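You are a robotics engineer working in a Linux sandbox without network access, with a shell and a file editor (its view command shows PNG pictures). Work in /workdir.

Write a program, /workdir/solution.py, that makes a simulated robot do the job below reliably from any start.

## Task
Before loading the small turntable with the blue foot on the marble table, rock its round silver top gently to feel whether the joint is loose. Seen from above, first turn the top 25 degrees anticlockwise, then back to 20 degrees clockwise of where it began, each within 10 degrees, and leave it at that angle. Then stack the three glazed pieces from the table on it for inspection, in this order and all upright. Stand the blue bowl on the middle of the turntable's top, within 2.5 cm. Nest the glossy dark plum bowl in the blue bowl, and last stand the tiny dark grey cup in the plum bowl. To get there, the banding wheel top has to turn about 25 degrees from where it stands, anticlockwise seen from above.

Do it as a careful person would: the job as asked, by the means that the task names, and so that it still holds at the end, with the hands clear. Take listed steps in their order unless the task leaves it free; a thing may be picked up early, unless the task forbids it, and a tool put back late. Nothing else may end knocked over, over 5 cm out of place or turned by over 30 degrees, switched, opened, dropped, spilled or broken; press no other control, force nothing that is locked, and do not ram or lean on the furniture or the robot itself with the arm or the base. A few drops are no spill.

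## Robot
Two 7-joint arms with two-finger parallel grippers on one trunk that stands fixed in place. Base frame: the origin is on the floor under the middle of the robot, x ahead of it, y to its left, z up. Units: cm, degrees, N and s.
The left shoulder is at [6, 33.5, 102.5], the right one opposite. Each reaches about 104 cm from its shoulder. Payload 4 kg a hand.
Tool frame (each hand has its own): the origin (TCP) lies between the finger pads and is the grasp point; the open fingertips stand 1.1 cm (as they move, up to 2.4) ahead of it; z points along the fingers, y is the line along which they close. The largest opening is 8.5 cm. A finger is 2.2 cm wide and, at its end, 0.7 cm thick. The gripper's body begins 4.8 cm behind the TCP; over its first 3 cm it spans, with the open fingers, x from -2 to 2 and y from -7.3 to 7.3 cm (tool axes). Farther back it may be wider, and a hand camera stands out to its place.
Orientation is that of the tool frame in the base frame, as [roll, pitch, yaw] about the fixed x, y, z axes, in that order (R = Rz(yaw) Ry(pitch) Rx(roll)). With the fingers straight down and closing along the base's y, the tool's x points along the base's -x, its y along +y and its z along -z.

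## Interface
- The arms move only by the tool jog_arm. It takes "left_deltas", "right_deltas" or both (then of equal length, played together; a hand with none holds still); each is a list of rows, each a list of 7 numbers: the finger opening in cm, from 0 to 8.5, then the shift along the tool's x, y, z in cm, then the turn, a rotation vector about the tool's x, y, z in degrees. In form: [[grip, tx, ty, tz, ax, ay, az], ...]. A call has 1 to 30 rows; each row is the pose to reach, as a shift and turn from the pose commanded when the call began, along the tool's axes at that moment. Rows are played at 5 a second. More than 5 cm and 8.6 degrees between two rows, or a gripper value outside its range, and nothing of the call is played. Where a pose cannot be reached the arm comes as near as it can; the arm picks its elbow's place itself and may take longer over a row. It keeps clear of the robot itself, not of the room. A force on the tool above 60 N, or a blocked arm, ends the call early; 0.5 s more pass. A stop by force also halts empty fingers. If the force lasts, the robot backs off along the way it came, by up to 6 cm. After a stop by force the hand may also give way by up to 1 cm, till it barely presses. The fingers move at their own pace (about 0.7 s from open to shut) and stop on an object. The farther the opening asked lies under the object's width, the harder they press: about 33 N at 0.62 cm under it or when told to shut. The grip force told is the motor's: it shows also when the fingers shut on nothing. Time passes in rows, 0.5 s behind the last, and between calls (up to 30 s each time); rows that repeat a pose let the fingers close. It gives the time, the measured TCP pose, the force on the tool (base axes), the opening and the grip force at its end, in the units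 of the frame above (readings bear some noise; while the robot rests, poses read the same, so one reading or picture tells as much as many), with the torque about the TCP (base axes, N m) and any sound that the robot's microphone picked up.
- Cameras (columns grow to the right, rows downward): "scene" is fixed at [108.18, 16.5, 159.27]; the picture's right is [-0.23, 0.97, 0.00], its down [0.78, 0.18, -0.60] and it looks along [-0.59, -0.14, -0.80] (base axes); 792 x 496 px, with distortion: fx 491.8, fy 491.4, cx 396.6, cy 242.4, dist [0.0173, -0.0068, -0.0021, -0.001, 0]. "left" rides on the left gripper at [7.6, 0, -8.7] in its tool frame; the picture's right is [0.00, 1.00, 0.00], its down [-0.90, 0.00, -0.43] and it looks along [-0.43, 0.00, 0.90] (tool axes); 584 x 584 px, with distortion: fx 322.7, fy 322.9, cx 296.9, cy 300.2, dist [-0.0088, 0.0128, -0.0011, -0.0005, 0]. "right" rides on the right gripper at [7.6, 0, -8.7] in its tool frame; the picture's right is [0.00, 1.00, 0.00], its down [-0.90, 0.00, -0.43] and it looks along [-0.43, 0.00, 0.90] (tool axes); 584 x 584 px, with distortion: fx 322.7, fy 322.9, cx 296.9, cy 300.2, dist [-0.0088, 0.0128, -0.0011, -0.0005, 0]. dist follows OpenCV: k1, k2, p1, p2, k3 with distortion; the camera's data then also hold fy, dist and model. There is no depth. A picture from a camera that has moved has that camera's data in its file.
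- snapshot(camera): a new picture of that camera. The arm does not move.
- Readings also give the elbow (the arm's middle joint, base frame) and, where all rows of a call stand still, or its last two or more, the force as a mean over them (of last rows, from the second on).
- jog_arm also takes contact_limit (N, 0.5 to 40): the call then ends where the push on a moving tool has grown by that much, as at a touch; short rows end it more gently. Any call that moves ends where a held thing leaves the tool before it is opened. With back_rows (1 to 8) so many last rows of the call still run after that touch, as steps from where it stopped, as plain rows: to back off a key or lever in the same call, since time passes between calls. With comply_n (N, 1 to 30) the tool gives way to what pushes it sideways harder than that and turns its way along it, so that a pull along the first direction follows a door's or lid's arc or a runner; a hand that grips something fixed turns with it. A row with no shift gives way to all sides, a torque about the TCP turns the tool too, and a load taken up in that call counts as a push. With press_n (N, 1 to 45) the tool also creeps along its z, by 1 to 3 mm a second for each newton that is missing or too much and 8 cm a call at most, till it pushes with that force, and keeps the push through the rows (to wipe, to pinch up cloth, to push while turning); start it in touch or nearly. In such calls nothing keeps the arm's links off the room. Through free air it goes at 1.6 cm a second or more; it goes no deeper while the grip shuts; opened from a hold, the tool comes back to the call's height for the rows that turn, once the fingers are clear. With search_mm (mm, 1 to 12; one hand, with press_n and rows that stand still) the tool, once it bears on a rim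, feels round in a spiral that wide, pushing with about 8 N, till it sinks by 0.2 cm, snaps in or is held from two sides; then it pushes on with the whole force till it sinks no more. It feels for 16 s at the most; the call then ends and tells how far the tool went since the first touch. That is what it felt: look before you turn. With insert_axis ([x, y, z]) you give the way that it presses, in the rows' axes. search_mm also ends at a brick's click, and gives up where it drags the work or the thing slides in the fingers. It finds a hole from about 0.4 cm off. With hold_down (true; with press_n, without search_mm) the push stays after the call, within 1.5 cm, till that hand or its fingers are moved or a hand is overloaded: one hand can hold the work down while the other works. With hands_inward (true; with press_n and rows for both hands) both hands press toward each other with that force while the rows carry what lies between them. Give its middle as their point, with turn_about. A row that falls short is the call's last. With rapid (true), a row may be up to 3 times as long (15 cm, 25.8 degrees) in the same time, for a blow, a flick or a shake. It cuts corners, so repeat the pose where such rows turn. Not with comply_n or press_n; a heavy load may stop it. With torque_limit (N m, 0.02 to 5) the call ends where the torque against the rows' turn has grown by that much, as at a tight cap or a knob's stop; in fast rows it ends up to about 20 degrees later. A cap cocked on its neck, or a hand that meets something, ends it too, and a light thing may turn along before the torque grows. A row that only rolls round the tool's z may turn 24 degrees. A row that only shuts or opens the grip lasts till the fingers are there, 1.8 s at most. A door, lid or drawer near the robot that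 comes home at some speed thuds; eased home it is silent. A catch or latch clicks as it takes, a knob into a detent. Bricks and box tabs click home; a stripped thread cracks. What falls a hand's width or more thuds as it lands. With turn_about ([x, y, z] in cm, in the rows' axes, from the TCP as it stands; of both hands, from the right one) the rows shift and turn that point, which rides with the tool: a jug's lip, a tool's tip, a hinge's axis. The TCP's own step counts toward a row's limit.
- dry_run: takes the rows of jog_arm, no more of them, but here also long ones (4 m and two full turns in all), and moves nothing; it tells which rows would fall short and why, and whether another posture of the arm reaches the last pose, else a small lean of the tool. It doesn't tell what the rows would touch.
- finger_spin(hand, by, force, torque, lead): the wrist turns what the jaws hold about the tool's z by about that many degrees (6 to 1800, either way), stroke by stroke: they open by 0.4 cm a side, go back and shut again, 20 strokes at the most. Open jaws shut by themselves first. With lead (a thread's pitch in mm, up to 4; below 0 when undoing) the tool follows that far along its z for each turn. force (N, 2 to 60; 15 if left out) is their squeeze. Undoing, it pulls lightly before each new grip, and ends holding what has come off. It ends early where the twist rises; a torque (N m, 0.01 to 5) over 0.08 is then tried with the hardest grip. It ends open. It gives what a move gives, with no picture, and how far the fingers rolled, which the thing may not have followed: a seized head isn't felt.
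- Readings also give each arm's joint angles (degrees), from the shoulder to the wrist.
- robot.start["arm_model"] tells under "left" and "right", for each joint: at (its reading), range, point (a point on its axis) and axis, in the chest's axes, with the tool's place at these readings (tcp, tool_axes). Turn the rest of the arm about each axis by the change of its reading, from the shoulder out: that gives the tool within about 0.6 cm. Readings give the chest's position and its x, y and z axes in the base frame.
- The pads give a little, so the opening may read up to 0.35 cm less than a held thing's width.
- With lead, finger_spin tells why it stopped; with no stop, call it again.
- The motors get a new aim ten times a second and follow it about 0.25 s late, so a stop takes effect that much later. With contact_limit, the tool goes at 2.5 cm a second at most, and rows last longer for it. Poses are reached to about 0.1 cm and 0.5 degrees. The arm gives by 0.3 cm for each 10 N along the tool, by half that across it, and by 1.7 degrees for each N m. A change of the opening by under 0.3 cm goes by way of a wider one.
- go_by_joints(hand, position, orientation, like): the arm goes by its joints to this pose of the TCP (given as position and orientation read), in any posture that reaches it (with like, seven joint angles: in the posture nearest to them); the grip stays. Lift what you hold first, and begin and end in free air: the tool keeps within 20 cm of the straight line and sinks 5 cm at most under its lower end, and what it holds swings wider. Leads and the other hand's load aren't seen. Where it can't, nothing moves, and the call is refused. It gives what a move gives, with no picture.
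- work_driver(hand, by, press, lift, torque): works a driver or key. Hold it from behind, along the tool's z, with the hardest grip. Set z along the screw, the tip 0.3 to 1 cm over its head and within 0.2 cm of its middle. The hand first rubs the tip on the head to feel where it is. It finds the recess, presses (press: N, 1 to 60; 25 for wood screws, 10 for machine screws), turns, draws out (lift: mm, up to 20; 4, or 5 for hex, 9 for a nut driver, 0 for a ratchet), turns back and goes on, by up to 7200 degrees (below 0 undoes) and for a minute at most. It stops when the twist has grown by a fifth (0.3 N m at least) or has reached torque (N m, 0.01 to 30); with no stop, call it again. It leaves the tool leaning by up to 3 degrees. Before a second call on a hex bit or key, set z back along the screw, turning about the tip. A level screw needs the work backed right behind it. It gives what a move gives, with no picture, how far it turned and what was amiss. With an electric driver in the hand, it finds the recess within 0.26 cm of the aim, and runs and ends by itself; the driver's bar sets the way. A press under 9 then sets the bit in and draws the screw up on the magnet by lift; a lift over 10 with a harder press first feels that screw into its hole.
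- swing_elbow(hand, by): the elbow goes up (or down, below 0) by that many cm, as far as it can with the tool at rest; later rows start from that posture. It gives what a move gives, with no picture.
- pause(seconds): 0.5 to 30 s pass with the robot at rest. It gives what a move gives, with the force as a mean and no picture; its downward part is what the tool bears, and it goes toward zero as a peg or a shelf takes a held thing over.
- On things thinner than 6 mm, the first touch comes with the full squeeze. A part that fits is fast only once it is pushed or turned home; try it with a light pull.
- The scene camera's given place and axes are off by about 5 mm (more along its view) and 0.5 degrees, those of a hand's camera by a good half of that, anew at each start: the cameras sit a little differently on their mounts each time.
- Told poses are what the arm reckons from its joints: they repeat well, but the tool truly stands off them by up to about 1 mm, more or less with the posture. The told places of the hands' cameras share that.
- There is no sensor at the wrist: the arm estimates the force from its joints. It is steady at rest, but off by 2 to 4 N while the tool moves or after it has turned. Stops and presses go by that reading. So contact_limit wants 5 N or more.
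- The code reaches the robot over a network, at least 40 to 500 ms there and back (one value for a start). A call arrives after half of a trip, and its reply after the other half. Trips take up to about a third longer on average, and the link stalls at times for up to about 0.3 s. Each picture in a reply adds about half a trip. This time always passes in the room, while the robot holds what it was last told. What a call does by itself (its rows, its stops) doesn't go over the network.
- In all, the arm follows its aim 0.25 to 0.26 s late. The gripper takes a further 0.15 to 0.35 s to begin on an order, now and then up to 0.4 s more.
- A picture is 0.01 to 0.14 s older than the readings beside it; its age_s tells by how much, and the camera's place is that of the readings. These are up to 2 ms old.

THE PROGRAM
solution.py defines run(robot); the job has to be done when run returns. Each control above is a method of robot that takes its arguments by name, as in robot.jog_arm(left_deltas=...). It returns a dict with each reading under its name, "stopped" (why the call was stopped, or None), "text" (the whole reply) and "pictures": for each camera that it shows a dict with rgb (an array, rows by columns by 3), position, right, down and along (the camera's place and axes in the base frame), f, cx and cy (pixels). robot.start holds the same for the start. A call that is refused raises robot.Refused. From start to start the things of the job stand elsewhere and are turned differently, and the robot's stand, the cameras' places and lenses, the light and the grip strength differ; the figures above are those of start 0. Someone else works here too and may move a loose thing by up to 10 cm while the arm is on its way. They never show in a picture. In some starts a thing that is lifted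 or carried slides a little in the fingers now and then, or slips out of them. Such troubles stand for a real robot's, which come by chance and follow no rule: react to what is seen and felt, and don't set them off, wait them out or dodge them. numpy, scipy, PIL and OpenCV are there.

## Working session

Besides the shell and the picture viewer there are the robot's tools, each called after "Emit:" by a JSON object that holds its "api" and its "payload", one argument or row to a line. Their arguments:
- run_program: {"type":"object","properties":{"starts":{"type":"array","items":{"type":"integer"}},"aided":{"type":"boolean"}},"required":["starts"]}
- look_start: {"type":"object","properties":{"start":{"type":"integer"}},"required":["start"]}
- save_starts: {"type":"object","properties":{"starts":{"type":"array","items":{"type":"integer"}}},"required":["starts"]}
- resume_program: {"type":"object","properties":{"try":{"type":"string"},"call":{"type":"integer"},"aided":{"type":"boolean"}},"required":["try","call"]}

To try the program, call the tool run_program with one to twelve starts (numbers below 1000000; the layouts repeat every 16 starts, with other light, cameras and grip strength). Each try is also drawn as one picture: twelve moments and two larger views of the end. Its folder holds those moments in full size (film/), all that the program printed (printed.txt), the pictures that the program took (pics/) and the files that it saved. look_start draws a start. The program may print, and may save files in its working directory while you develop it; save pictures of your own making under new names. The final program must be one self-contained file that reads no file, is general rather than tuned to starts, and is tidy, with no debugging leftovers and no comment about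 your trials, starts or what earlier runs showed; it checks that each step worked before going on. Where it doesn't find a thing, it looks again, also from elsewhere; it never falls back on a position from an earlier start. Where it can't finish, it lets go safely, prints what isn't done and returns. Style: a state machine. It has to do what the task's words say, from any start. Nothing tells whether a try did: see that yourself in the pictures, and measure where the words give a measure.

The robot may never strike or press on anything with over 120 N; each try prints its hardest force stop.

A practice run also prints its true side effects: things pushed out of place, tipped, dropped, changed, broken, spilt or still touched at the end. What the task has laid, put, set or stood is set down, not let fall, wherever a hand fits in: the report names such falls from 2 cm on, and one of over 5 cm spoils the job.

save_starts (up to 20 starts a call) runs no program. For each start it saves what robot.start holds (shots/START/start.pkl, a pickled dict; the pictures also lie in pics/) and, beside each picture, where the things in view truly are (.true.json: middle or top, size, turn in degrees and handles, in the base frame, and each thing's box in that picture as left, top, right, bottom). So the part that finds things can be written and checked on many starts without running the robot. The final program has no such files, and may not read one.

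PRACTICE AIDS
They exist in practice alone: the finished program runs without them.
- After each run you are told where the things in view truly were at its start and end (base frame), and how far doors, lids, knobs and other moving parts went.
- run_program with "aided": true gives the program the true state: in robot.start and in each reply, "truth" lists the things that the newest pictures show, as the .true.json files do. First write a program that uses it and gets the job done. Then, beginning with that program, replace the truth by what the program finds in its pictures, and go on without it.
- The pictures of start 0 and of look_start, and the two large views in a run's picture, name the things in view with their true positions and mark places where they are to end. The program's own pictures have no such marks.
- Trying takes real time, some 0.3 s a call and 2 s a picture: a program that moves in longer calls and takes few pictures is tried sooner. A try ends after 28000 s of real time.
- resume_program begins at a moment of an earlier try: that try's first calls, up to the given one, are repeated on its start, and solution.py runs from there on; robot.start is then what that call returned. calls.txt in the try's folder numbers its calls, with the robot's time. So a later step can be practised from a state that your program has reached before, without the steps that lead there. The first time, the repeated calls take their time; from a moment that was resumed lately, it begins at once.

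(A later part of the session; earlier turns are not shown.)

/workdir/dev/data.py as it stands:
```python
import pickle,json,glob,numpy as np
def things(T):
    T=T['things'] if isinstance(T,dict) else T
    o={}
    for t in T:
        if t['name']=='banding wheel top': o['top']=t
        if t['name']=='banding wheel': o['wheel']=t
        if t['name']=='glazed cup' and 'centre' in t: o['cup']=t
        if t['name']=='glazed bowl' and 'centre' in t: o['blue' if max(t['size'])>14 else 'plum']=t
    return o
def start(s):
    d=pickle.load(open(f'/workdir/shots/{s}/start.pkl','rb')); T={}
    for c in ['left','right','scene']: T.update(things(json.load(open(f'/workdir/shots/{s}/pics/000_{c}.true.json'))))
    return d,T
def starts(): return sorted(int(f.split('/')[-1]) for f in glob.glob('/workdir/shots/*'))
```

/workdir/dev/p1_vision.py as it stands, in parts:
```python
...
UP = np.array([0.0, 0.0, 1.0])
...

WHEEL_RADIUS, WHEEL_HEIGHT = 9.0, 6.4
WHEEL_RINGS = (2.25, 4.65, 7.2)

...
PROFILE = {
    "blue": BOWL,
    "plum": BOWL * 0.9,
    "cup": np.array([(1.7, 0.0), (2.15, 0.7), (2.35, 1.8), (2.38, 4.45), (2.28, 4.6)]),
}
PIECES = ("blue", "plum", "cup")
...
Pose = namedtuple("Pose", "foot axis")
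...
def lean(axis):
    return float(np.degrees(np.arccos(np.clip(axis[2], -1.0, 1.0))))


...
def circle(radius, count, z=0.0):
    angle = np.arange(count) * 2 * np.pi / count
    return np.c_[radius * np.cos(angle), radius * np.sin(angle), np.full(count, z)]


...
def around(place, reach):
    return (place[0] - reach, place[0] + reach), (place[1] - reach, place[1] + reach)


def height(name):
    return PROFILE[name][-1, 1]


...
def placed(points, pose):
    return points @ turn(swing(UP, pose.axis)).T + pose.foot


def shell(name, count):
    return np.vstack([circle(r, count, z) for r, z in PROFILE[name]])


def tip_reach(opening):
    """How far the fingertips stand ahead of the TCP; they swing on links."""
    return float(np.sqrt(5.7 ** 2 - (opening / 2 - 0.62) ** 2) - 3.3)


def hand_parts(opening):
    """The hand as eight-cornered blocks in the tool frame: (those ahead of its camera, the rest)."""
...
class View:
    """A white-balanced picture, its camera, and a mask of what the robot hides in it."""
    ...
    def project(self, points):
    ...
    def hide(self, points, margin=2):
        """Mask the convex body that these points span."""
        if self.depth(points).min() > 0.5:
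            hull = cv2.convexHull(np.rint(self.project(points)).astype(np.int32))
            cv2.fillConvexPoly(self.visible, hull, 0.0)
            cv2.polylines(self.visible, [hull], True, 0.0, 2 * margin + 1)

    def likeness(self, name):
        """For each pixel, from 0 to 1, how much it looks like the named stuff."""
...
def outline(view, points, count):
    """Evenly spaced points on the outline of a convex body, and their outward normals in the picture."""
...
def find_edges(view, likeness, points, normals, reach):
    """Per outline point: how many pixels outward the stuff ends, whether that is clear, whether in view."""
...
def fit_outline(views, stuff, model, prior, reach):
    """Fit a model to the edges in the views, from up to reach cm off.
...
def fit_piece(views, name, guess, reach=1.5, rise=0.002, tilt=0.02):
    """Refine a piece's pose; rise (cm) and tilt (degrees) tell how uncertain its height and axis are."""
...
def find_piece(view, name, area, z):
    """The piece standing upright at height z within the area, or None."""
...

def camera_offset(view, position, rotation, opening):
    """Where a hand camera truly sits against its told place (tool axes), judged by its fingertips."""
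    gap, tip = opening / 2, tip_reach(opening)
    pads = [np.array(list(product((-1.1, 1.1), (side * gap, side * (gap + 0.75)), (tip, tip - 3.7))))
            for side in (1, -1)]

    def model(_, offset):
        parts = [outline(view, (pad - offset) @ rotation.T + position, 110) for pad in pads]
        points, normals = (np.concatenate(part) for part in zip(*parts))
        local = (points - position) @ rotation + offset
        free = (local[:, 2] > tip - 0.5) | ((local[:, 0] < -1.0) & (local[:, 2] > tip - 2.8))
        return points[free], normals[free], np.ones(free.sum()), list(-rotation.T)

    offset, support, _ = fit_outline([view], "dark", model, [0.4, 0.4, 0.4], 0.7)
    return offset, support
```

View /workdir/v/m.png

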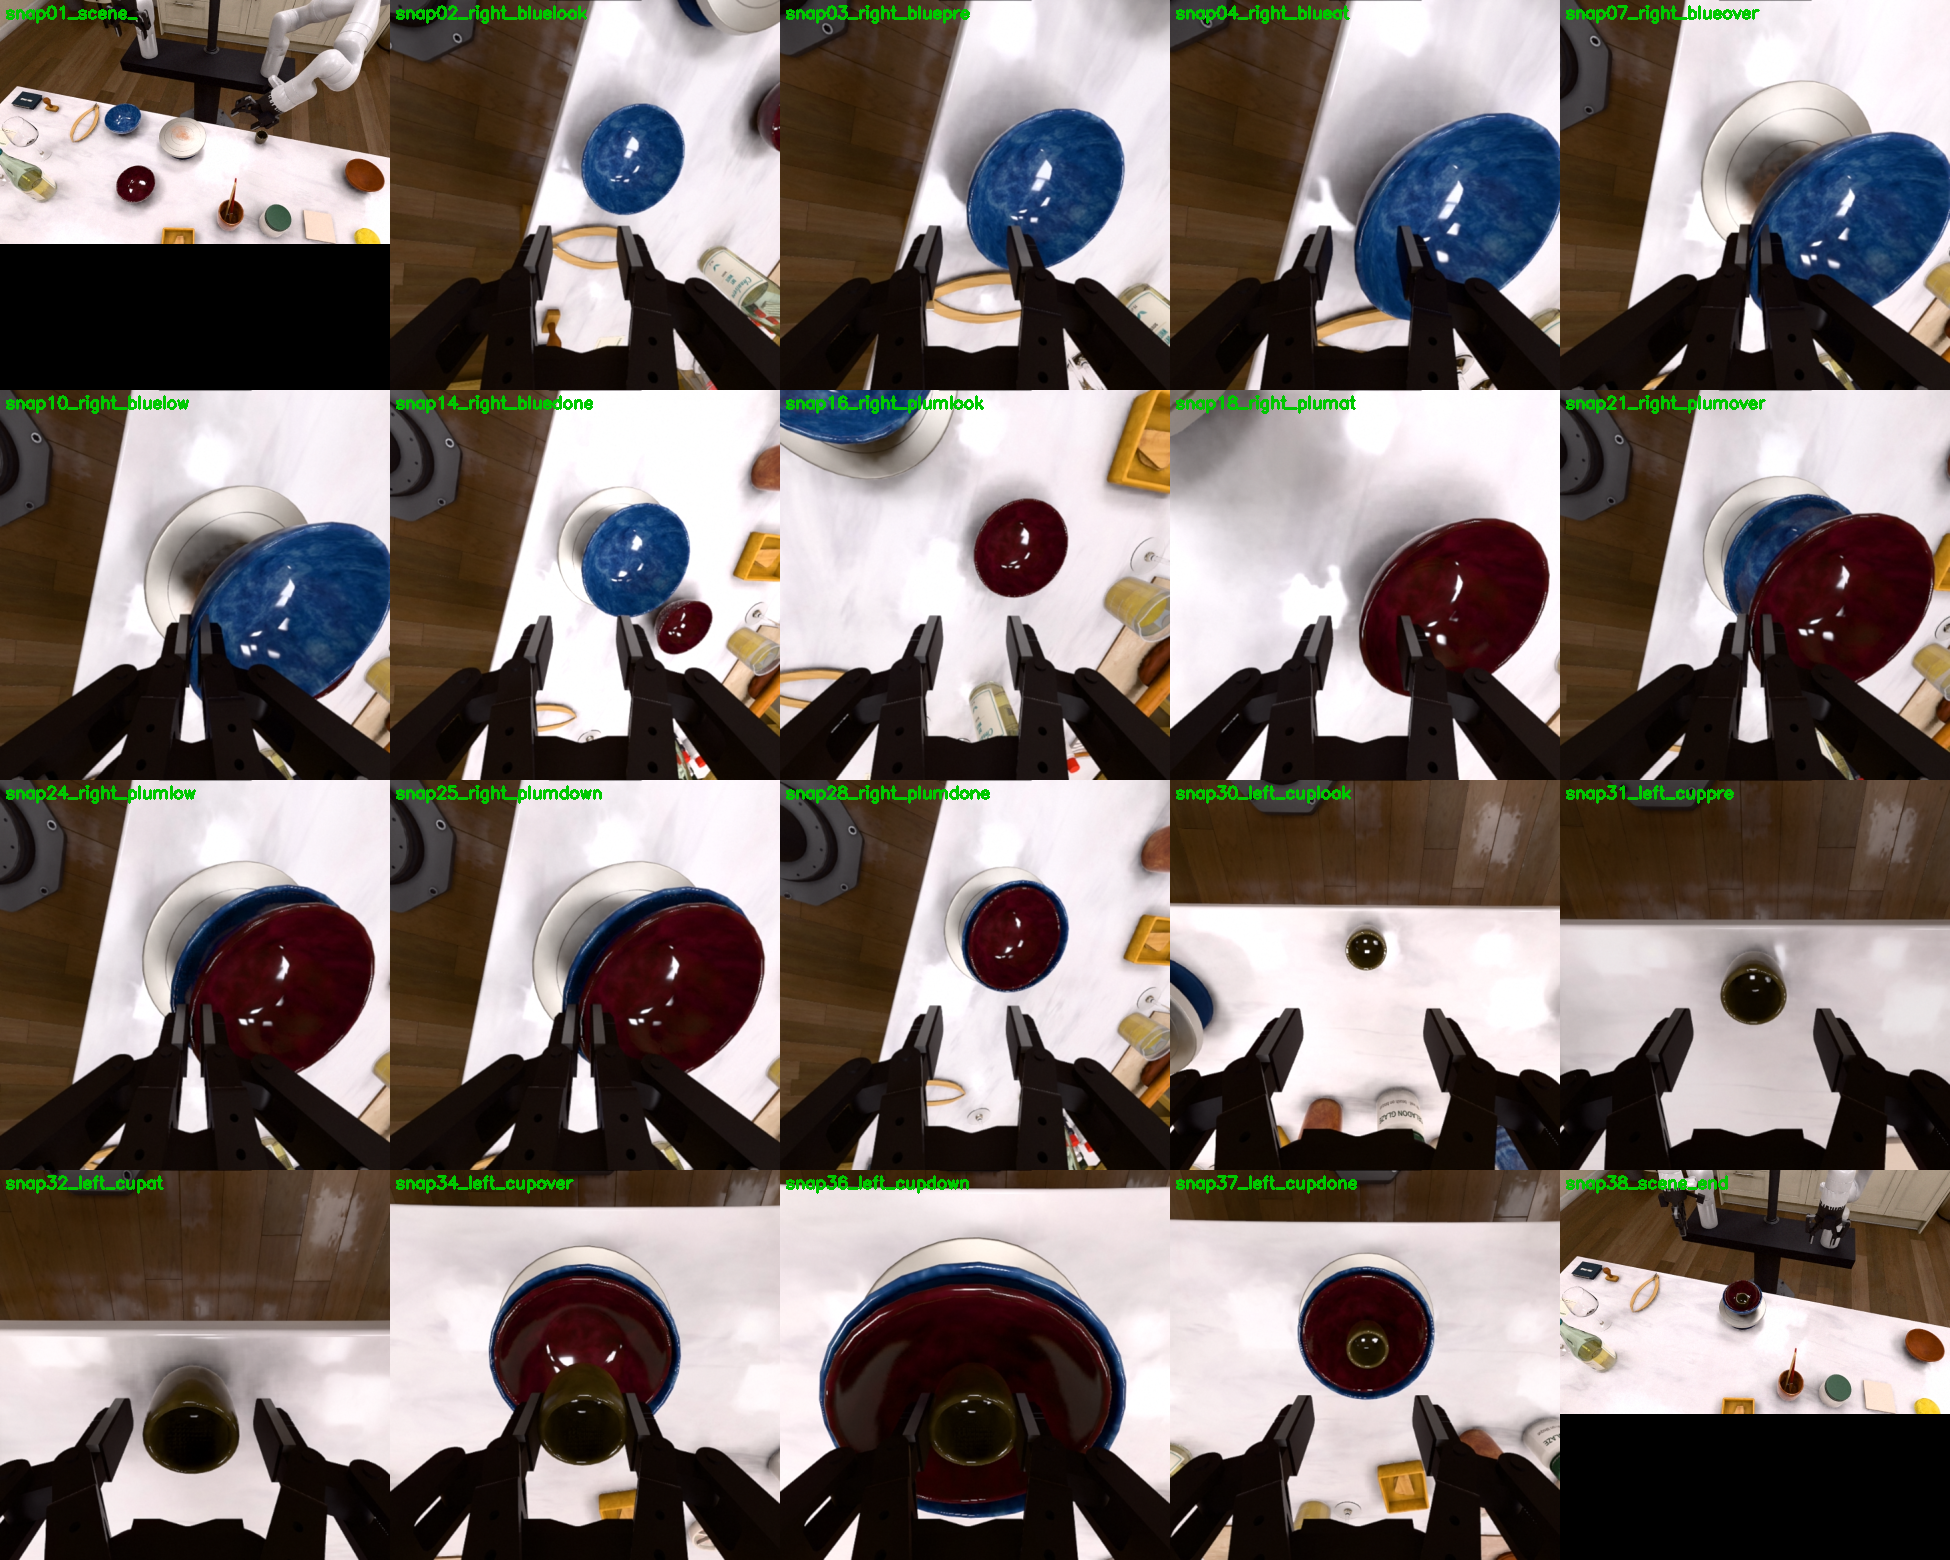

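```bash
cd /workdir && sed -i 's/WHEEL_RADIUS, WHEEL_HEIGHT = 9.0, 6.4/WHEEL_RADIUS, WHEEL_HEIGHT = 8.8, 6.4/; s/WHEEL_RINGS = (2.25, 4.65, 7.2)/WHEEL_RINGS = (2.0, 4.2, 6.8)/' dev/p1_vision.py && cat > dev/t3.py <<'EOF'
import sys,time; sys.path.insert(0,'dev')
from data import *
from p1_vision import *
np.set_printoptions(precision=2,suppress=True,linewidth=200)
def pose(d,h): return np.array(d[h+'_position']),Rotation.from_euler('xyz',d[h+'_orientation'],degrees=True).as_matrix()
ims=[]
for s,h in [(0,'left'),(1,'right'),(2,'left'),(3,'right'),(4,'left'),(5,'right')]:
    d=start(s)[0]
    p,R=pose(d,h);w=d[h+'_opening']
    o,q=camera_offset(View(d['pictures'][h]),p,R,w); v=View(d['pictures'][h],R@o);print(o,q)
    row=[]
    for x0 in (120,385):
        S=5;im=cv2.resize((255*(d['pictures'][h]['rgb'][335:445,x0:x0+90,::-1]/255.)**.6).astype(np.uint8),None,fx=S,fy=S,interpolation=cv2.INTER_CUBIC)
        for part in hand_parts(w)[0][0:4:3]:
            u=(v.project(part@R.T+p)-[x0,335]+.5)*S
            cv2.polylines(im,[cv2.convexHull(u.astype(np.int32))],True,(0,255,0),1)
        row.append(im)
    ims.append(np.hstack(row))
cv2.imwrite('v/m.png',np.vstack([np.hstack(ims[i:i+2]) for i in (0,2,4)]))
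EOF
python dev/t3.py
```

```text
[-0.28  0.3   0.16] 0.7653061224489796
[-0.15  0.12  0.11] 0.7857142857142857
[-0.04  0.18  0.4 ] 0.7755102040816326
[-0.03  0.23 -0.09] 0.6326530612244898
[-0.24  0.04  0.  ] 0.8061224489795918
[-0.13  0.12  0.18] 0.8061224489795918
```

View /workdir/v/m.png

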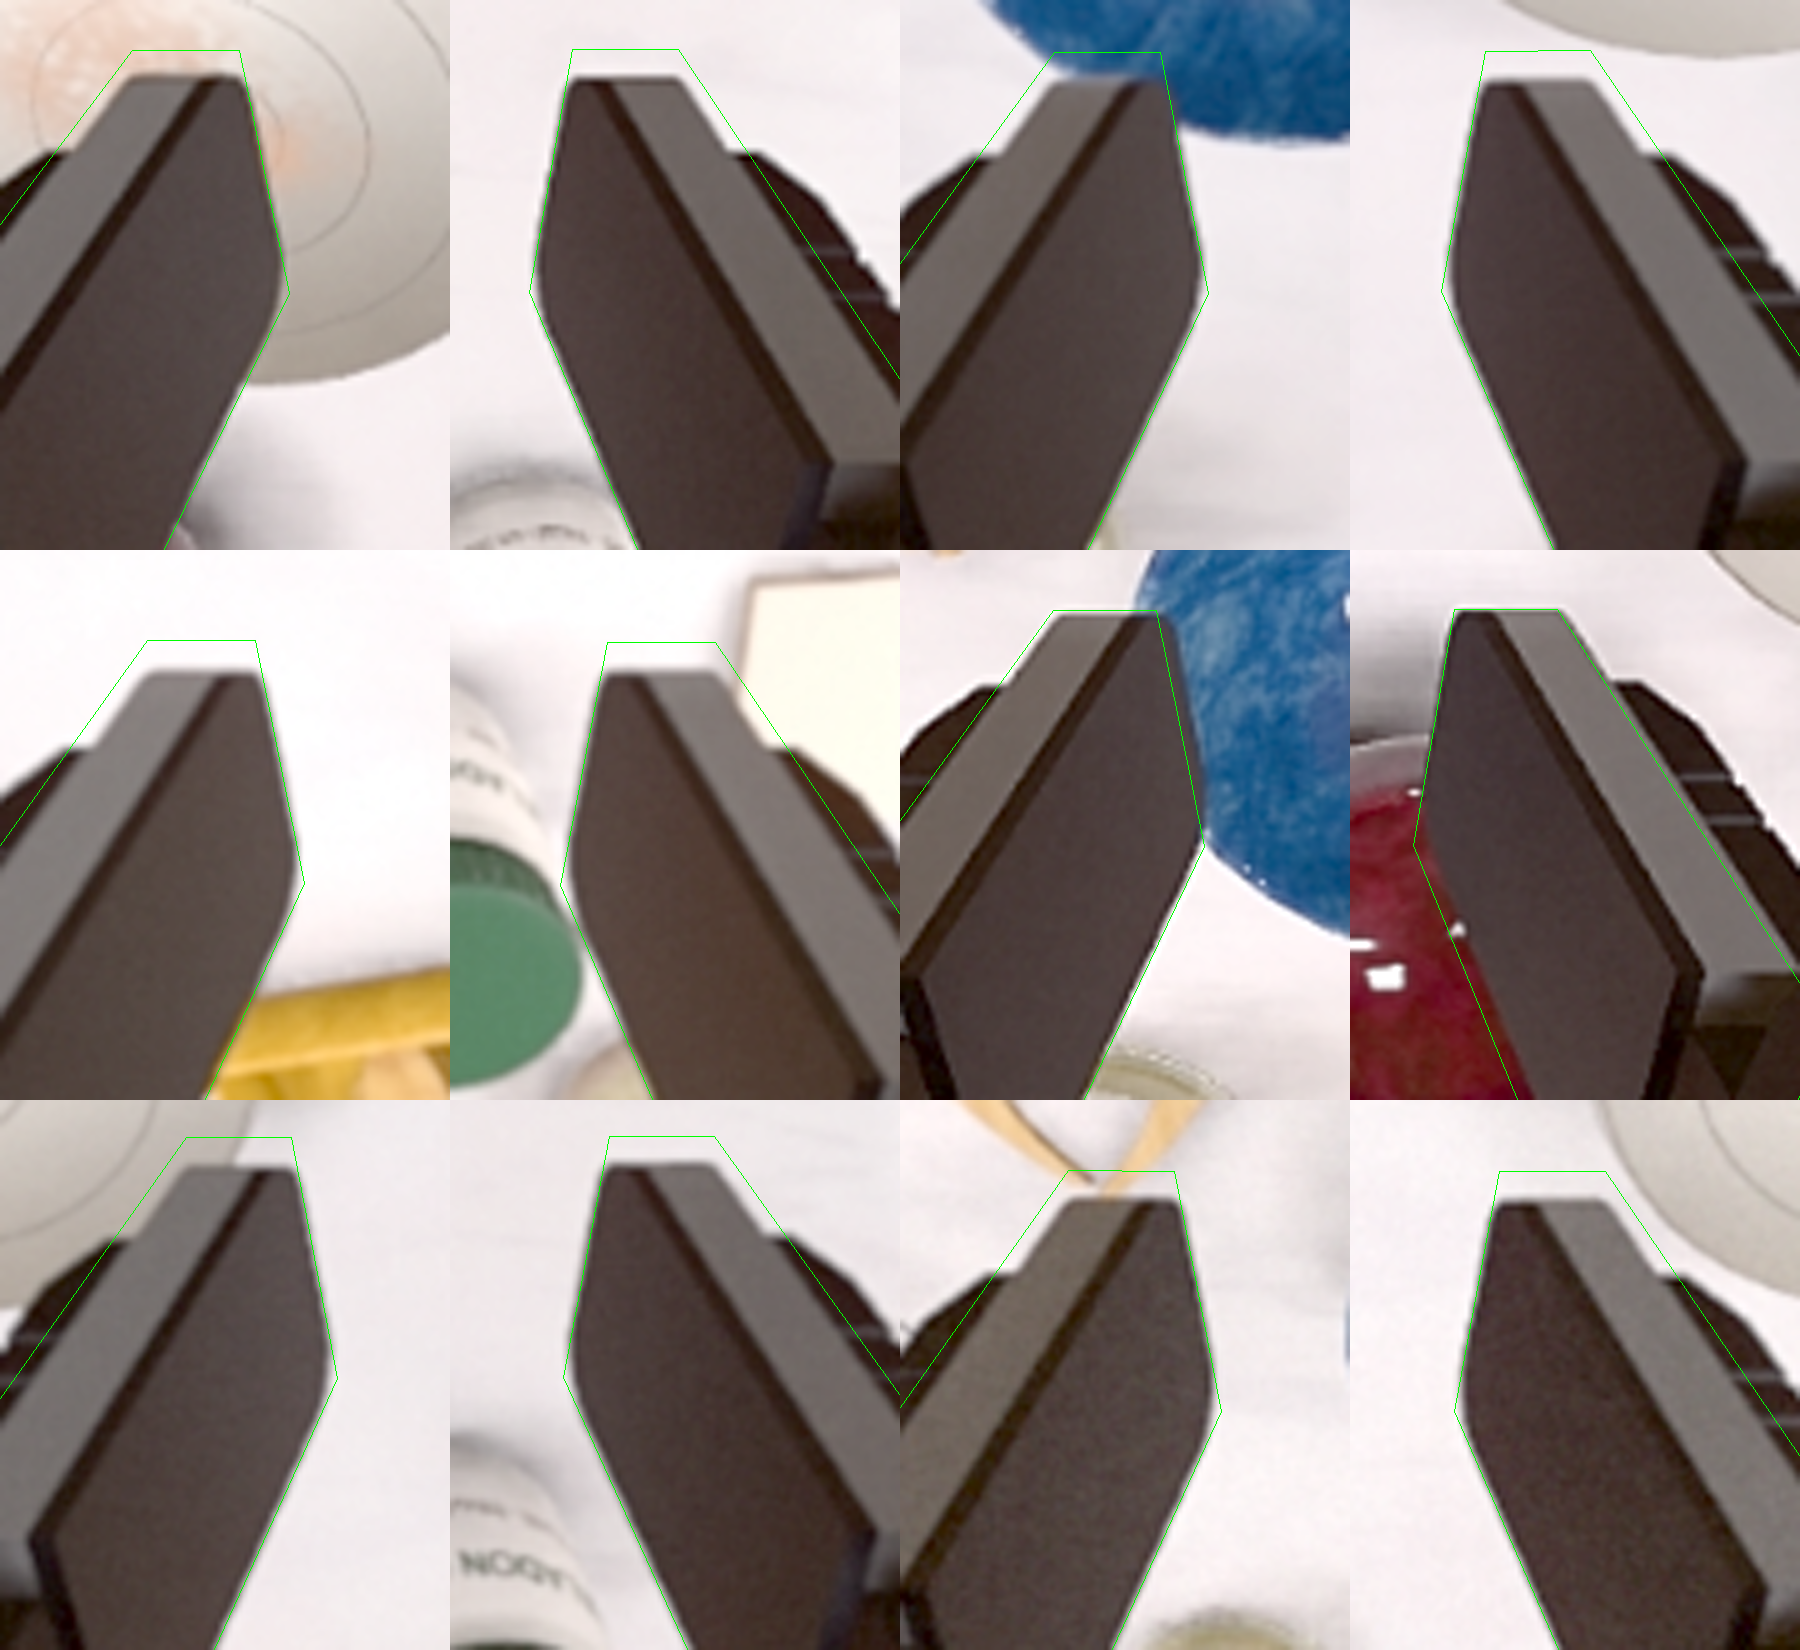

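```bash
cd /workdir && cat > dev/t4.py <<'EOF'
import sys,time; sys.path.insert(0,'dev')
from data import *
from p1_vision import *
np.set_printoptions(precision=3,suppress=True,linewidth=200)
def pose(d,h): return np.array(d[h+'_position']),Rotation.from_euler('xyz',d[h+'_orientation'],degrees=True).as_matrix()
def padpts(opening,hx,dz,dy,th,rc):
    gap,tip=opening/2+dy,tip_reach(opening)+dz
    a=np.radians([0,30,60,90]); prof=[(s*(hx-rc+rc*np.cos(t)),tip-rc+rc*np.sin(t)) for t in a for s in(1,-1)]+[(hx,tip-3.7),(-hx,tip-3.7)]
    return [np.array([(x,side*y,z) for x,z in prof for y in(gap,gap+th)]) for side in(1,-1)],tip
def cal(view,position,rotation,opening,sh):
    pads,tip=padpts(opening,*sh)
    def model(_, offset):
        parts = [outline(view, (pad - offset) @ rotation.T + position, 110) for pad in pads]
        points, normals = (np.concatenate(part) for part in zip(*parts))
        local = (points - position) @ rotation + offset
        free = (local[:, 2] > tip - 0.6) | ((local[:, 0] < -0.9) & (local[:, 2] > tip - 2.8))
        return points[free], normals[free], np.ones(free.sum()), list(-rotation.T)
    offset, support, _ = fit_outline([view], "dark", model, [0.4, 0.4, 0.4], 0.7)
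    p,n,w,m=model(0,offset); o,c,v=find_edges(view,view.likeness('dark'),p,n,5)
    return [*offset,support,np.sqrt(np.mean(np.minimum(o[c]**2,4)))]
D=[]
for s in starts()[:30]:
    d,T=start(s)
    for h in ['left','right']: D.append((View(d['pictures'][h]),*pose(d,h),d[h+'_opening']))
for sh in [(1.1,0,0,.75,.01),(1.1,0,0,.75,.2),(1.1,0,0,.75,.3),(1.1,0,0,.75,.4),(1.1,0,0,.75,.5),(1.05,0,0,.75,.3),(1.1,0,0,.7,.3),(1.0,0,0,.75,.3)]:
    O=np.array([cal(*x,sh) for x in D]); g=O[:,4]<np.median(O[:,4])*1.3
    print(sh,O[g].mean(0),O[g].std(0),g.sum(),np.median(O[:,4]))
EOF
python dev/t4.py
```

```text
(1.1, 0, 0, 0.75, 0.01) [-0.     0.06   0.032  0.815  1.123] [0.212 0.176 0.319 0.065 0.118] 60 1.0963996702660501
(1.1, 0, 0, 0.75, 0.2) [-0.     0.056  0.028  0.898  0.988] [0.194 0.174 0.333 0.091 0.093] 60 1.0020492981353395
(1.1, 0, 0, 0.75, 0.3) [-0.016  0.055  0.005  0.897  0.819] [0.191 0.173 0.337 0.09  0.079] 60 0.8239481703737435
(1.1, 0, 0, 0.75, 0.4) [-0.032  0.054 -0.022  0.898  0.674] [0.189 0.172 0.338 0.092 0.076] 60 0.6626385688415355
(1.1, 0, 0, 0.75, 0.5) [-0.053  0.051 -0.039  0.898  0.568] [0.189 0.173 0.334 0.092 0.08 ] 58 0.5726359834905186
(1.05, 0, 0, 0.75, 0.3) [-0.009  0.062 -0.042  0.894  0.41 ] [0.197 0.168 0.326 0.094 0.077] 52 0.4248333701831333
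(1.1, 0, 0, 0.7, 0.3) [-0.022  0.056 -0.005  0.896  0.676] [0.191 0.17  0.331 0.092 0.083] 58 0.6727623685086246
(1.0, 0, 0, 0.75, 0.3) [ 0.003  0.055 -0.096  0.897  0.544] [0.185 0.17  0.348 0.093 0.06 ] 56 0.541840477373929
```

```bash
cd /workdir && python - <<'EOF'
s=open('dev/p1_vision.py').read()
a=s.index('def camera_offset')
s=s[:a]+'''def camera_offset(view, position, rotation, opening):
    """Where a hand camera truly sits against its told place (tool axes), judged by its fingertips."""
    gap, tip = opening / 2, tip_reach(opening)
    edge = [(0.75 + x, tip - 0.3 + z) for x, z, _ in circle(0.3, 12)[:4]] + [(1.05, tip - 3.7)]
    pad = np.array([(side * x, y, z) for (x, z), y, side in product(edge, (gap, gap + 0.73), (1, -1))])

    def model(_, offset):
        parts = [outline(view, (pad * [1, side, 1] - offset) @ rotation.T + position, 110) for side in (1, -1)]
        points, normals = (np.concatenate(part) for part in zip(*parts))
        local = (points - position) @ rotation + offset
        free = (local[:, 2] > tip - 0.6) | ((local[:, 0] < -0.9) & (local[:, 2] > tip - 2.8))
        return points[free], normals[free], np.ones(free.sum()), list(-rotation.T)

    offset, support, _ = fit_outline([view], "dark", model, [0.4, 0.4, 0.4], 0.7)
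    return offset, support
'''
open('dev/p1_vision.py','w').write(s)
EOF
cat > dev/t5.py <<'EOF'
import sys,time; sys.path.insert(0,'dev')
from data import *
from p1_vision import *
np.set_printoptions(precision=2,suppress=True,linewidth=200)
def pose(d,h): return np.array(d[h+'_position']),Rotation.from_euler('xyz',d[h+'_orientation'],degrees=True).as_matrix()
for s in (0,1):
    d,_=start(s); cal={}
    for h in('left','right'): cal[h],q=camera_offset(View(d['pictures'][h]),*pose(d,h),d[h+'_opening']); print(h,cal[h],q)
    for f in sorted(glob.glob(f'runs/003_start{s}/snap*.pkl')):
        _,h,tag=f.split('/')[-1][:-4].split('_')
        if h=='scene': continue
        d=pickle.load(open(f,'rb')); p,R=pose(d,h); w=d[h+'_opening']; T=things(d['truth'])
        name=[n for n in PIECES if tag.startswith(n)][0]
        if name not in T or (h=='left')!=(name=='cup'): continue
        o,q=camera_offset(View(d['pictures'][h]),p,R,w)
        v=View(d['pictures'][h],R@cal[h])
        for part in hand_parts(w)[0]: v.hide(part@R.T+p)
        c=np.array(T[name]['centre']); foot=c-[0,0,height(name)/2]
        t=time.time()
        if tag[len(name):] in('look','pre','at','done'): f=find_piece(v,name,around(c,12),foot[2])
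        else: f=None
        t=time.time()-t
        g=fit_piece([v],name,Pose(foot+[.4,-.3,.3],UP),rise=1.,tilt=8)
        print(f'{tag:9s} w={w:.1f} cal {o} {q:.2f} | ',f and (f.pose.foot-foot,round(f.support,2),round(f.seen,2),round(t,2)),'| free',g.pose.foot+g.pose.axis*height(name)/2-c,f'tilt {lean(g.pose.axis):.1f} true {T[name]["tilt"]} s={g.support:.2f} v={g.seen:.2f}')
EOF
python dev/t5.py | sed 's/np.float64//g; s/array//g'
```

```text
left [-0.24  0.3   0.14] 0.9473684210526315
right [ 0.21  0.26 -0.17] 1.0
bluelook  w=4.0 cal [ 0.24  0.26 -0.1 ] 1.00 |  (([-0.19, -0.04,  0.  ]), (1.0), (1.0), 0.02) | free [-0.31 -0.03  0.19] tilt 0.2 true 0 s=0.97 v=1.00
bluepre   w=4.0 cal [ 0.17  0.29 -0.08] 0.64 |  (([-0.18,  0.  ,  0.  ]), (0.89), (0.83), 0.02) | free [-0.26  0.01  0.12] tilt 0.8 true 0 s=0.92 v=0.83
blueat    w=4.0 cal [ 0.16  0.31 -0.1 ] 0.76 |  (([-0.19,  0.01, -0.  ]), (0.71), (0.7), 0.02) | free [-0.22  0.02  0.04] tilt 0.7 true 0 s=0.74 v=0.70
blueshut  w=0.4 cal [0.25 0.28 0.01] 0.06 |  None | free [ 0.3   0.1  -0.25] tilt 0.7 true 2 s=0.77 v=0.54
bluelift  w=0.4 cal [ 0.16  0.26 -0.08] 0.14 |  None | free [ 0.25  0.12 -0.24] tilt 1.5 true 2 s=0.76 v=0.55
blueover  w=0.4 cal [0.12 0.17 0.03] 0.10 |  None | free [-0.07  0.03 -0.04] tilt 1.4 true 2 s=0.76 v=0.55
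bluelow   w=0.4 cal [0.11 0.16 0.02] 0.10 |  None | free [-0.06  0.05 -0.02] tilt 1.8 true 2 s=0.80 v=0.54
bluedown  w=0.4 cal [0.11 0.19 0.01] 0.07 |  None | free [ 0.14  0.07 -0.18] tilt 0.4 true 1 s=0.91 v=0.54
blueopen  w=1.4 cal [ 0.17  0.29 -0.1 ] 0.62 |  None | free [-0.19  0.06  0.01] tilt 0.7 true 0 s=0.80 v=0.66
bluedone  w=4.0 cal [ 0.23  0.29 -0.17] 0.91 |  (([-0.24,  0.04,  0.  ]), (0.93), (0.94), 0.02) | free [-0.28  0.04  0.07] tilt 0.2 true 0 s=0.91 v=0.94
plumlook  w=4.0 cal [ 0.31  0.3  -0.25] 1.00 |  (([-0.17, -0.06,  0.  ]), (0.98), (1.0), 0.02) | free [-0.21 -0.06  0.1 ] tilt 0.1 true 0 s=0.97 v=1.00
plumpre   w=4.0 cal [ 0.22  0.38 -0.26] 0.69 |  (([-0.17, -0.01, -0.  ]), (0.78), (0.86), 0.02) | free [-0.16 -0.02  0.07] tilt 1.9 true 0 s=0.80 v=0.86
plumat    w=4.0 cal [0.12 0.26 0.  ] 0.50 |  (([-0.16,  0.02,  0.  ]), (0.69), (0.8), 0.02) | free [-0.2   0.03  0.04] tilt 1.0 true 0 s=0.71 v=0.80
plumshut  w=0.7 cal [ 0.12  0.3  -0.03] 0.26 |  None | free [-0.23  0.02  0.05] tilt 2.5 true 0 s=0.89 v=0.69
plumlift  w=0.7 cal [ 0.12  0.28 -0.02] 0.26 |  None | free [-0.2  -0.03  0.1 ] tilt 3.7 true 1 s=0.90 v=0.69
plumover  w=0.7 cal [0.43 0.3  0.22] 0.31 |  None | free [ 0.04  0.05 -0.13] tilt 2.5 true 1 s=0.82 v=0.68
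plumlow   w=0.7 cal [0.02 0.28 0.  ] 0.10 |  None | free [ 0.09  0.09 -0.15] tilt 2.3 true 1 s=0.75 v=0.69
plumdown  w=0.7 cal [-0.06  0.27 -0.01] 0.05 |  None | free [ 0.02  0.05 -0.07] tilt 2.7 true 1 s=0.83 v=0.68
plumopen  w=1.4 cal [-0.16  0.18 -0.09] 0.09 |  None | free [-0.2   0.02  0.18] tilt 8.8 true 6 s=0.91 v=0.72
plumdone  w=4.0 cal [ 0.18  0.31 -0.14] 1.00 |  None | free [-0.69  0.03  0.91] tilt 11.8 true 8 s=0.81 v=1.00
cuplook   w=7.0 cal [-0.21  0.34  0.11] 1.00 |  None | free [ 0.59 -0.08 -1.11] tilt 9.9 true 0 s=0.90 v=1.00
cuppre    w=7.0 cal [-0.18  0.32  0.09] 1.00 |  (([-0.08, -0.04, -0.  ]), (0.57), (1.0), 0.02) | free [ 0.91 -0.13 -0.82] tilt 16.4 true 0 s=1.00 v=1.00
cupat     w=7.0 cal [-0.19  0.28  0.07] 1.00 |  (([-0.1 , -0.03, -0.  ]), (0.57), (1.0), 0.06) | free [ 1.17  0.01 -0.9 ] tilt 16.1 true 0 s=0.68 v=1.00
cupshut   w=4.6 cal [-0.    0.29 -0.24] 0.30 |  None | free [ 1.8  -0.01 -1.41] tilt 10.0 true 0 s=0.83 v=0.72
cupover   w=4.5 cal [-0.1   0.27  0.  ] 0.14 |  None | free [ 0.03  0.02 -0.15] tilt 1.6 true 2 s=0.99 v=0.61
cupdown   w=4.5 cal [0. 0. 0.] 0.00 |  None | free [ 3.96 -0.3  -3.27] tilt 11.1 true 2 s=0.44 v=0.94
cupdone   w=5.9 cal [-0.22  0.34  0.03] 1.00 |  None | free [ 0.4   0.01 -1.33] tilt 8.1 true 7 s=0.90 v=1.00
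left [-0.22 -0.08  0.08] 1.0
right [-0.1   0.12  0.1 ] 0.9157894736842105
bluelook  w=4.0 cal [-0.21  0.12  0.06] 1.00 |  (([-0.1 ,  0.16,  0.  ]), (1.0), (1.0), 0.02) | free [-0.26  0.15  0.23] tilt 0.2 true 0 s=0.99 v=1.00
bluepre   w=4.0 cal [-0.19  0.12  0.12] 0.82 |  (([-0.08,  0.17,  0.  ]), (0.94), (0.82), 0.02) | free [-0.24  0.13  0.19] tilt 0.5 true 0 s=0.93 v=0.82
blueat    w=4.0 cal [-0.17  0.16  0.1 ] 0.94 |  (([-0.21,  0.12,  0.  ]), (0.7), (0.64), 0.02) | free [-0.25  0.12  0.1 ] tilt 0.3 true 0 s=0.70 v=0.64
blueshut  w=0.8 cal [-0.02  0.14 -0.19] 0.26 |  None | free [-0.22  0.12  0.03] tilt 0.5 true 1 s=0.68 v=0.50
bluelift  w=0.8 cal [-0.03  0.16 -0.2 ] 0.26 |  None | free [-0.22  0.2   0.06] tilt 0.3 true 1 s=0.70 v=0.50
blueover  w=0.8 cal [-0.01  0.14 -0.17] 0.23 |  None | free [-0.22  0.09  0.03] tilt 0.4 true 1 s=0.70 v=0.51
bluelow   w=0.8 cal [-0.04  0.16 -0.18] 0.24 |  None | free [-0.24  0.18  0.05] tilt 0.7 true 1 s=0.70 v=0.51
bluedown  w=0.8 cal [-0.04  0.14 -0.15] 0.22 |  None | free [-0.29  0.14  0.14] tilt 0.3 true 1 s=0.69 v=0.51
blueopen  w=1.4 cal [-0.14  0.17  0.05] 0.60 |  None | free [-0.27  0.14  0.05] tilt 0.2 true 0 s=0.69 v=0.60
bluedone  w=4.0 cal [-0.2   0.16  0.13] 1.00 |  (([-0.24,  0.14,  0.  ]), (1.0), (0.95), 0.02) | free [-0.33  0.13  0.16] tilt 0.2 true 0 s=0.97 v=0.95
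plumlook  w=4.0 cal [-0.22  0.13  0.13] 1.00 |  (([-0.08,  0.13,  0.  ]), (0.99), (1.0), 0.02) | free [-0.18  0.13  0.2 ] tilt 0.2 true 0 s=0.98 v=1.00
plumpre   w=4.0 cal [-0.17  0.15  0.12] 0.67 |  (([-0.09,  0.14,  0.  ]), (0.89), (0.85), 0.02) | free [-0.2   0.13  0.14] tilt 0.3 true 0 s=0.85 v=0.84
plumat    w=4.0 cal [-0.12  0.2  -0.07] 0.48 |  (([-0.17,  0.16,  0.  ]), (0.8), (0.81), 0.02) | free [-0.22  0.17  0.1 ] tilt 0.7 true 0 s=0.75 v=0.81
plumshut  w=0.3 cal [-0.06  0.15 -0.12] 0.16 |  None | free [-0.15  0.21  0.1 ] tilt 0.9 true 0 s=0.91 v=0.68
plumlift  w=0.3 cal [-0.07  0.15 -0.12] 0.21 |  None | free [-0.25  0.14  0.26] tilt 3.9 true 1 s=0.93 v=0.68
plumover  w=0.3 cal [-0.01  0.14  0.  ] 0.10 |  None | free [-0.14  0.21  0.01] tilt 1.3 true 1 s=0.87 v=0.68
plumlow   w=0.3 cal [-0.01  0.18 -0.  ] 0.11 |  None | free [-0.13  0.21 -0.02] tilt 1.3 true 1 s=0.88 v=0.68
plumdown  w=0.3 cal [-0.29  0.8  -0.04] 0.05 |  None | free [-0.13  0.25 -0.05] tilt 1.4 true 1 s=0.84 v=0.68
plumopen  w=1.4 cal [0.09 0.18 0.06] 0.04 |  None | free [-0.21  0.24  0.07] tilt 1.0 true 1 s=0.74 v=0.70
plumdone  w=4.0 cal [-0.18  0.13  0.07] 1.00 |  (([-0.47,  0.22,  0.  ]), (0.57), (1.0), 0.02) | free [-0.2   0.29  0.52] tilt 6.2 true 0 s=0.78 v=1.00
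cuplook   w=7.0 cal [-0.12 -0.09  0.12] 1.00 |  (([-0.06, -0.05, -0.  ]), (0.61), (1.0), 0.02) | free [ 0.15 -0.05 -0.78] tilt 2.1 true 0 s=0.95 v=1.00
cuppre    w=7.0 cal [-0.23 -0.13  0.04] 1.00 |  (([-0.18, -0.  , -0.  ]), (0.57), (1.0), 0.02) | free [ 0.29  0.02 -0.55] tilt 3.2 true 0 s=0.67 v=1.00
cupat     w=7.0 cal [-0.19 -0.04  0.07] 1.00 |  (([-0.22, -0.02, -0.  ]), (0.56), (1.0), 0.02) | free [ 0.09 -0.01 -0.24] tilt 0.6 true 0 s=0.57 v=1.00
cupshut   w=4.7 cal [-0.04 -0.06 -0.2 ] 0.36 |  None | free [ 1.5   0.03 -1.27] tilt 7.8 true 0 s=0.61 v=0.70
cupover   w=4.7 cal [-0.   -0.1   0.18] 0.13 |  None | free [ 0.11  0.04 -0.2 ] tilt 4.8 true 1 s=0.97 v=0.60
cupdown   w=4.7 cal [0. 0. 0.] 0.00 |  None | free [ 1.52  0.11 -1.23] tilt 9.9 true 0 s=0.65 v=0.72
cupdone   w=5.8 cal [-0.18 -0.1   0.11] 1.00 |  (([-0.14, -0.06, -0.  ]), (0.54), (1.0), 0.02) | free [ 0.17 -0.07 -1.08] tilt 4.0 true 0 s=0.81 v=1.00
```

```bash
cd /workdir && cat > dev/ov.py <<'EOF'
import sys; sys.path.insert(0,'/workdir/dev')
import numpy as np,cv2
def pose(d,h):
    from scipy.spatial.transform import Rotation
    return np.array(d[h+'_position']),Rotation.from_euler('xyz',d[h+'_orientation'],degrees=True).as_matrix()
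def draw(V,v,name,poses,size=480,like=True,txt=''):
    u=v.project(V.placed(V.shell(name,72),poses[0])); c=(u.min(0)+u.max(0))/2; r=(u.max(0)-u.min(0)).max()*.68
    S=size/(2*r); M=np.array([[S,0,-(c[0]-r)*S],[0,S,-(c[1]-r)*S]])
    out=[]
    for img in [(np.clip(v.rgb/1.1,0,1)**.6*255).astype(np.uint8)[...,::-1]]+([np.dstack([v.likeness(name)*255,v.likeness(name)*255*v.visible,(1-v.visible)*90+v.likeness(name)*160]).astype(np.uint8)] if like else []):
        im=cv2.warpAffine(np.ascontiguousarray(img),M,(size,size),flags=cv2.INTER_CUBIC)
        for p,col in zip(poses,[(0,255,0),(0,0,255),(255,255,0)]):
            pts,_=V.outline(v,V.placed(V.shell(name,72),p),90)
            for q in np.vstack([v.project(pts),v.project(V.placed(V.circle(V.PROFILE[name][-1,0],40,V.height(name)),p))]): cv2.circle(im,tuple(int(x) for x in M@[*q,1]),1,col,-1)
        cv2.putText(im,txt,(4,16),0,.5,(0,160,0),2); out.append(im)
    return np.hstack(out)
def sheet(ims,cols,f='/workdir/v/m.png'):
    ims=list(ims)
    while len(ims)%cols: ims.append(ims[0]*0)
    cv2.imwrite(f,np.vstack([np.hstack(ims[i:i+cols]) for i in range(0,len(ims),cols)]))
EOF
cat > dev/t6.py <<'EOF'
from ov import *
from data import *
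from p1_vision import *
import p1_vision as V
ims=[]
for s in (0,1):
    d,_=start(s); cal={}
    for h in('left','right'): cal[h],q=camera_offset(View(d['pictures'][h]),*pose(d,h),d[h+'_opening'])
    for f in sorted(glob.glob(f'runs/003_start{s}/snap*.pkl')):
        _,h,tag=f.split('/')[-1][:-4].split('_')
        if tag not in (['cuplook','cuppre','cupat','cupdone','blueat','plumat'] if s==0 else ['cupat','cupover']) or h=='scene': continue
        d=pickle.load(open(f,'rb')); p,R=pose(d,h); w=d[h+'_opening']; T=things(d['truth'])
        name=[n for n in PIECES if tag.startswith(n)][0]
        v=View(d['pictures'][h],R@cal[h])
        for part in hand_parts(w)[0]: v.hide(part@R.T+p)
        c=np.array(T[name]['centre']); foot=c-[0,0,height(name)/2]; print(T[name])
        ims.append(draw(V,v,name,[Pose(foot,UP)],txt=tag))
sheet(ims,2)
EOF
PYTHONPATH=dev python dev/t6.py
```

```text
Traceback (most recent call last):
  File "/workdir/dev/t6.py", line 1, in <module>
    from ov import *
  File "/workdir/dev/ov.py", line 2, in <module>
    import numpy as np,cv2
ModuleNotFoundError: No module named 'cv2'
```

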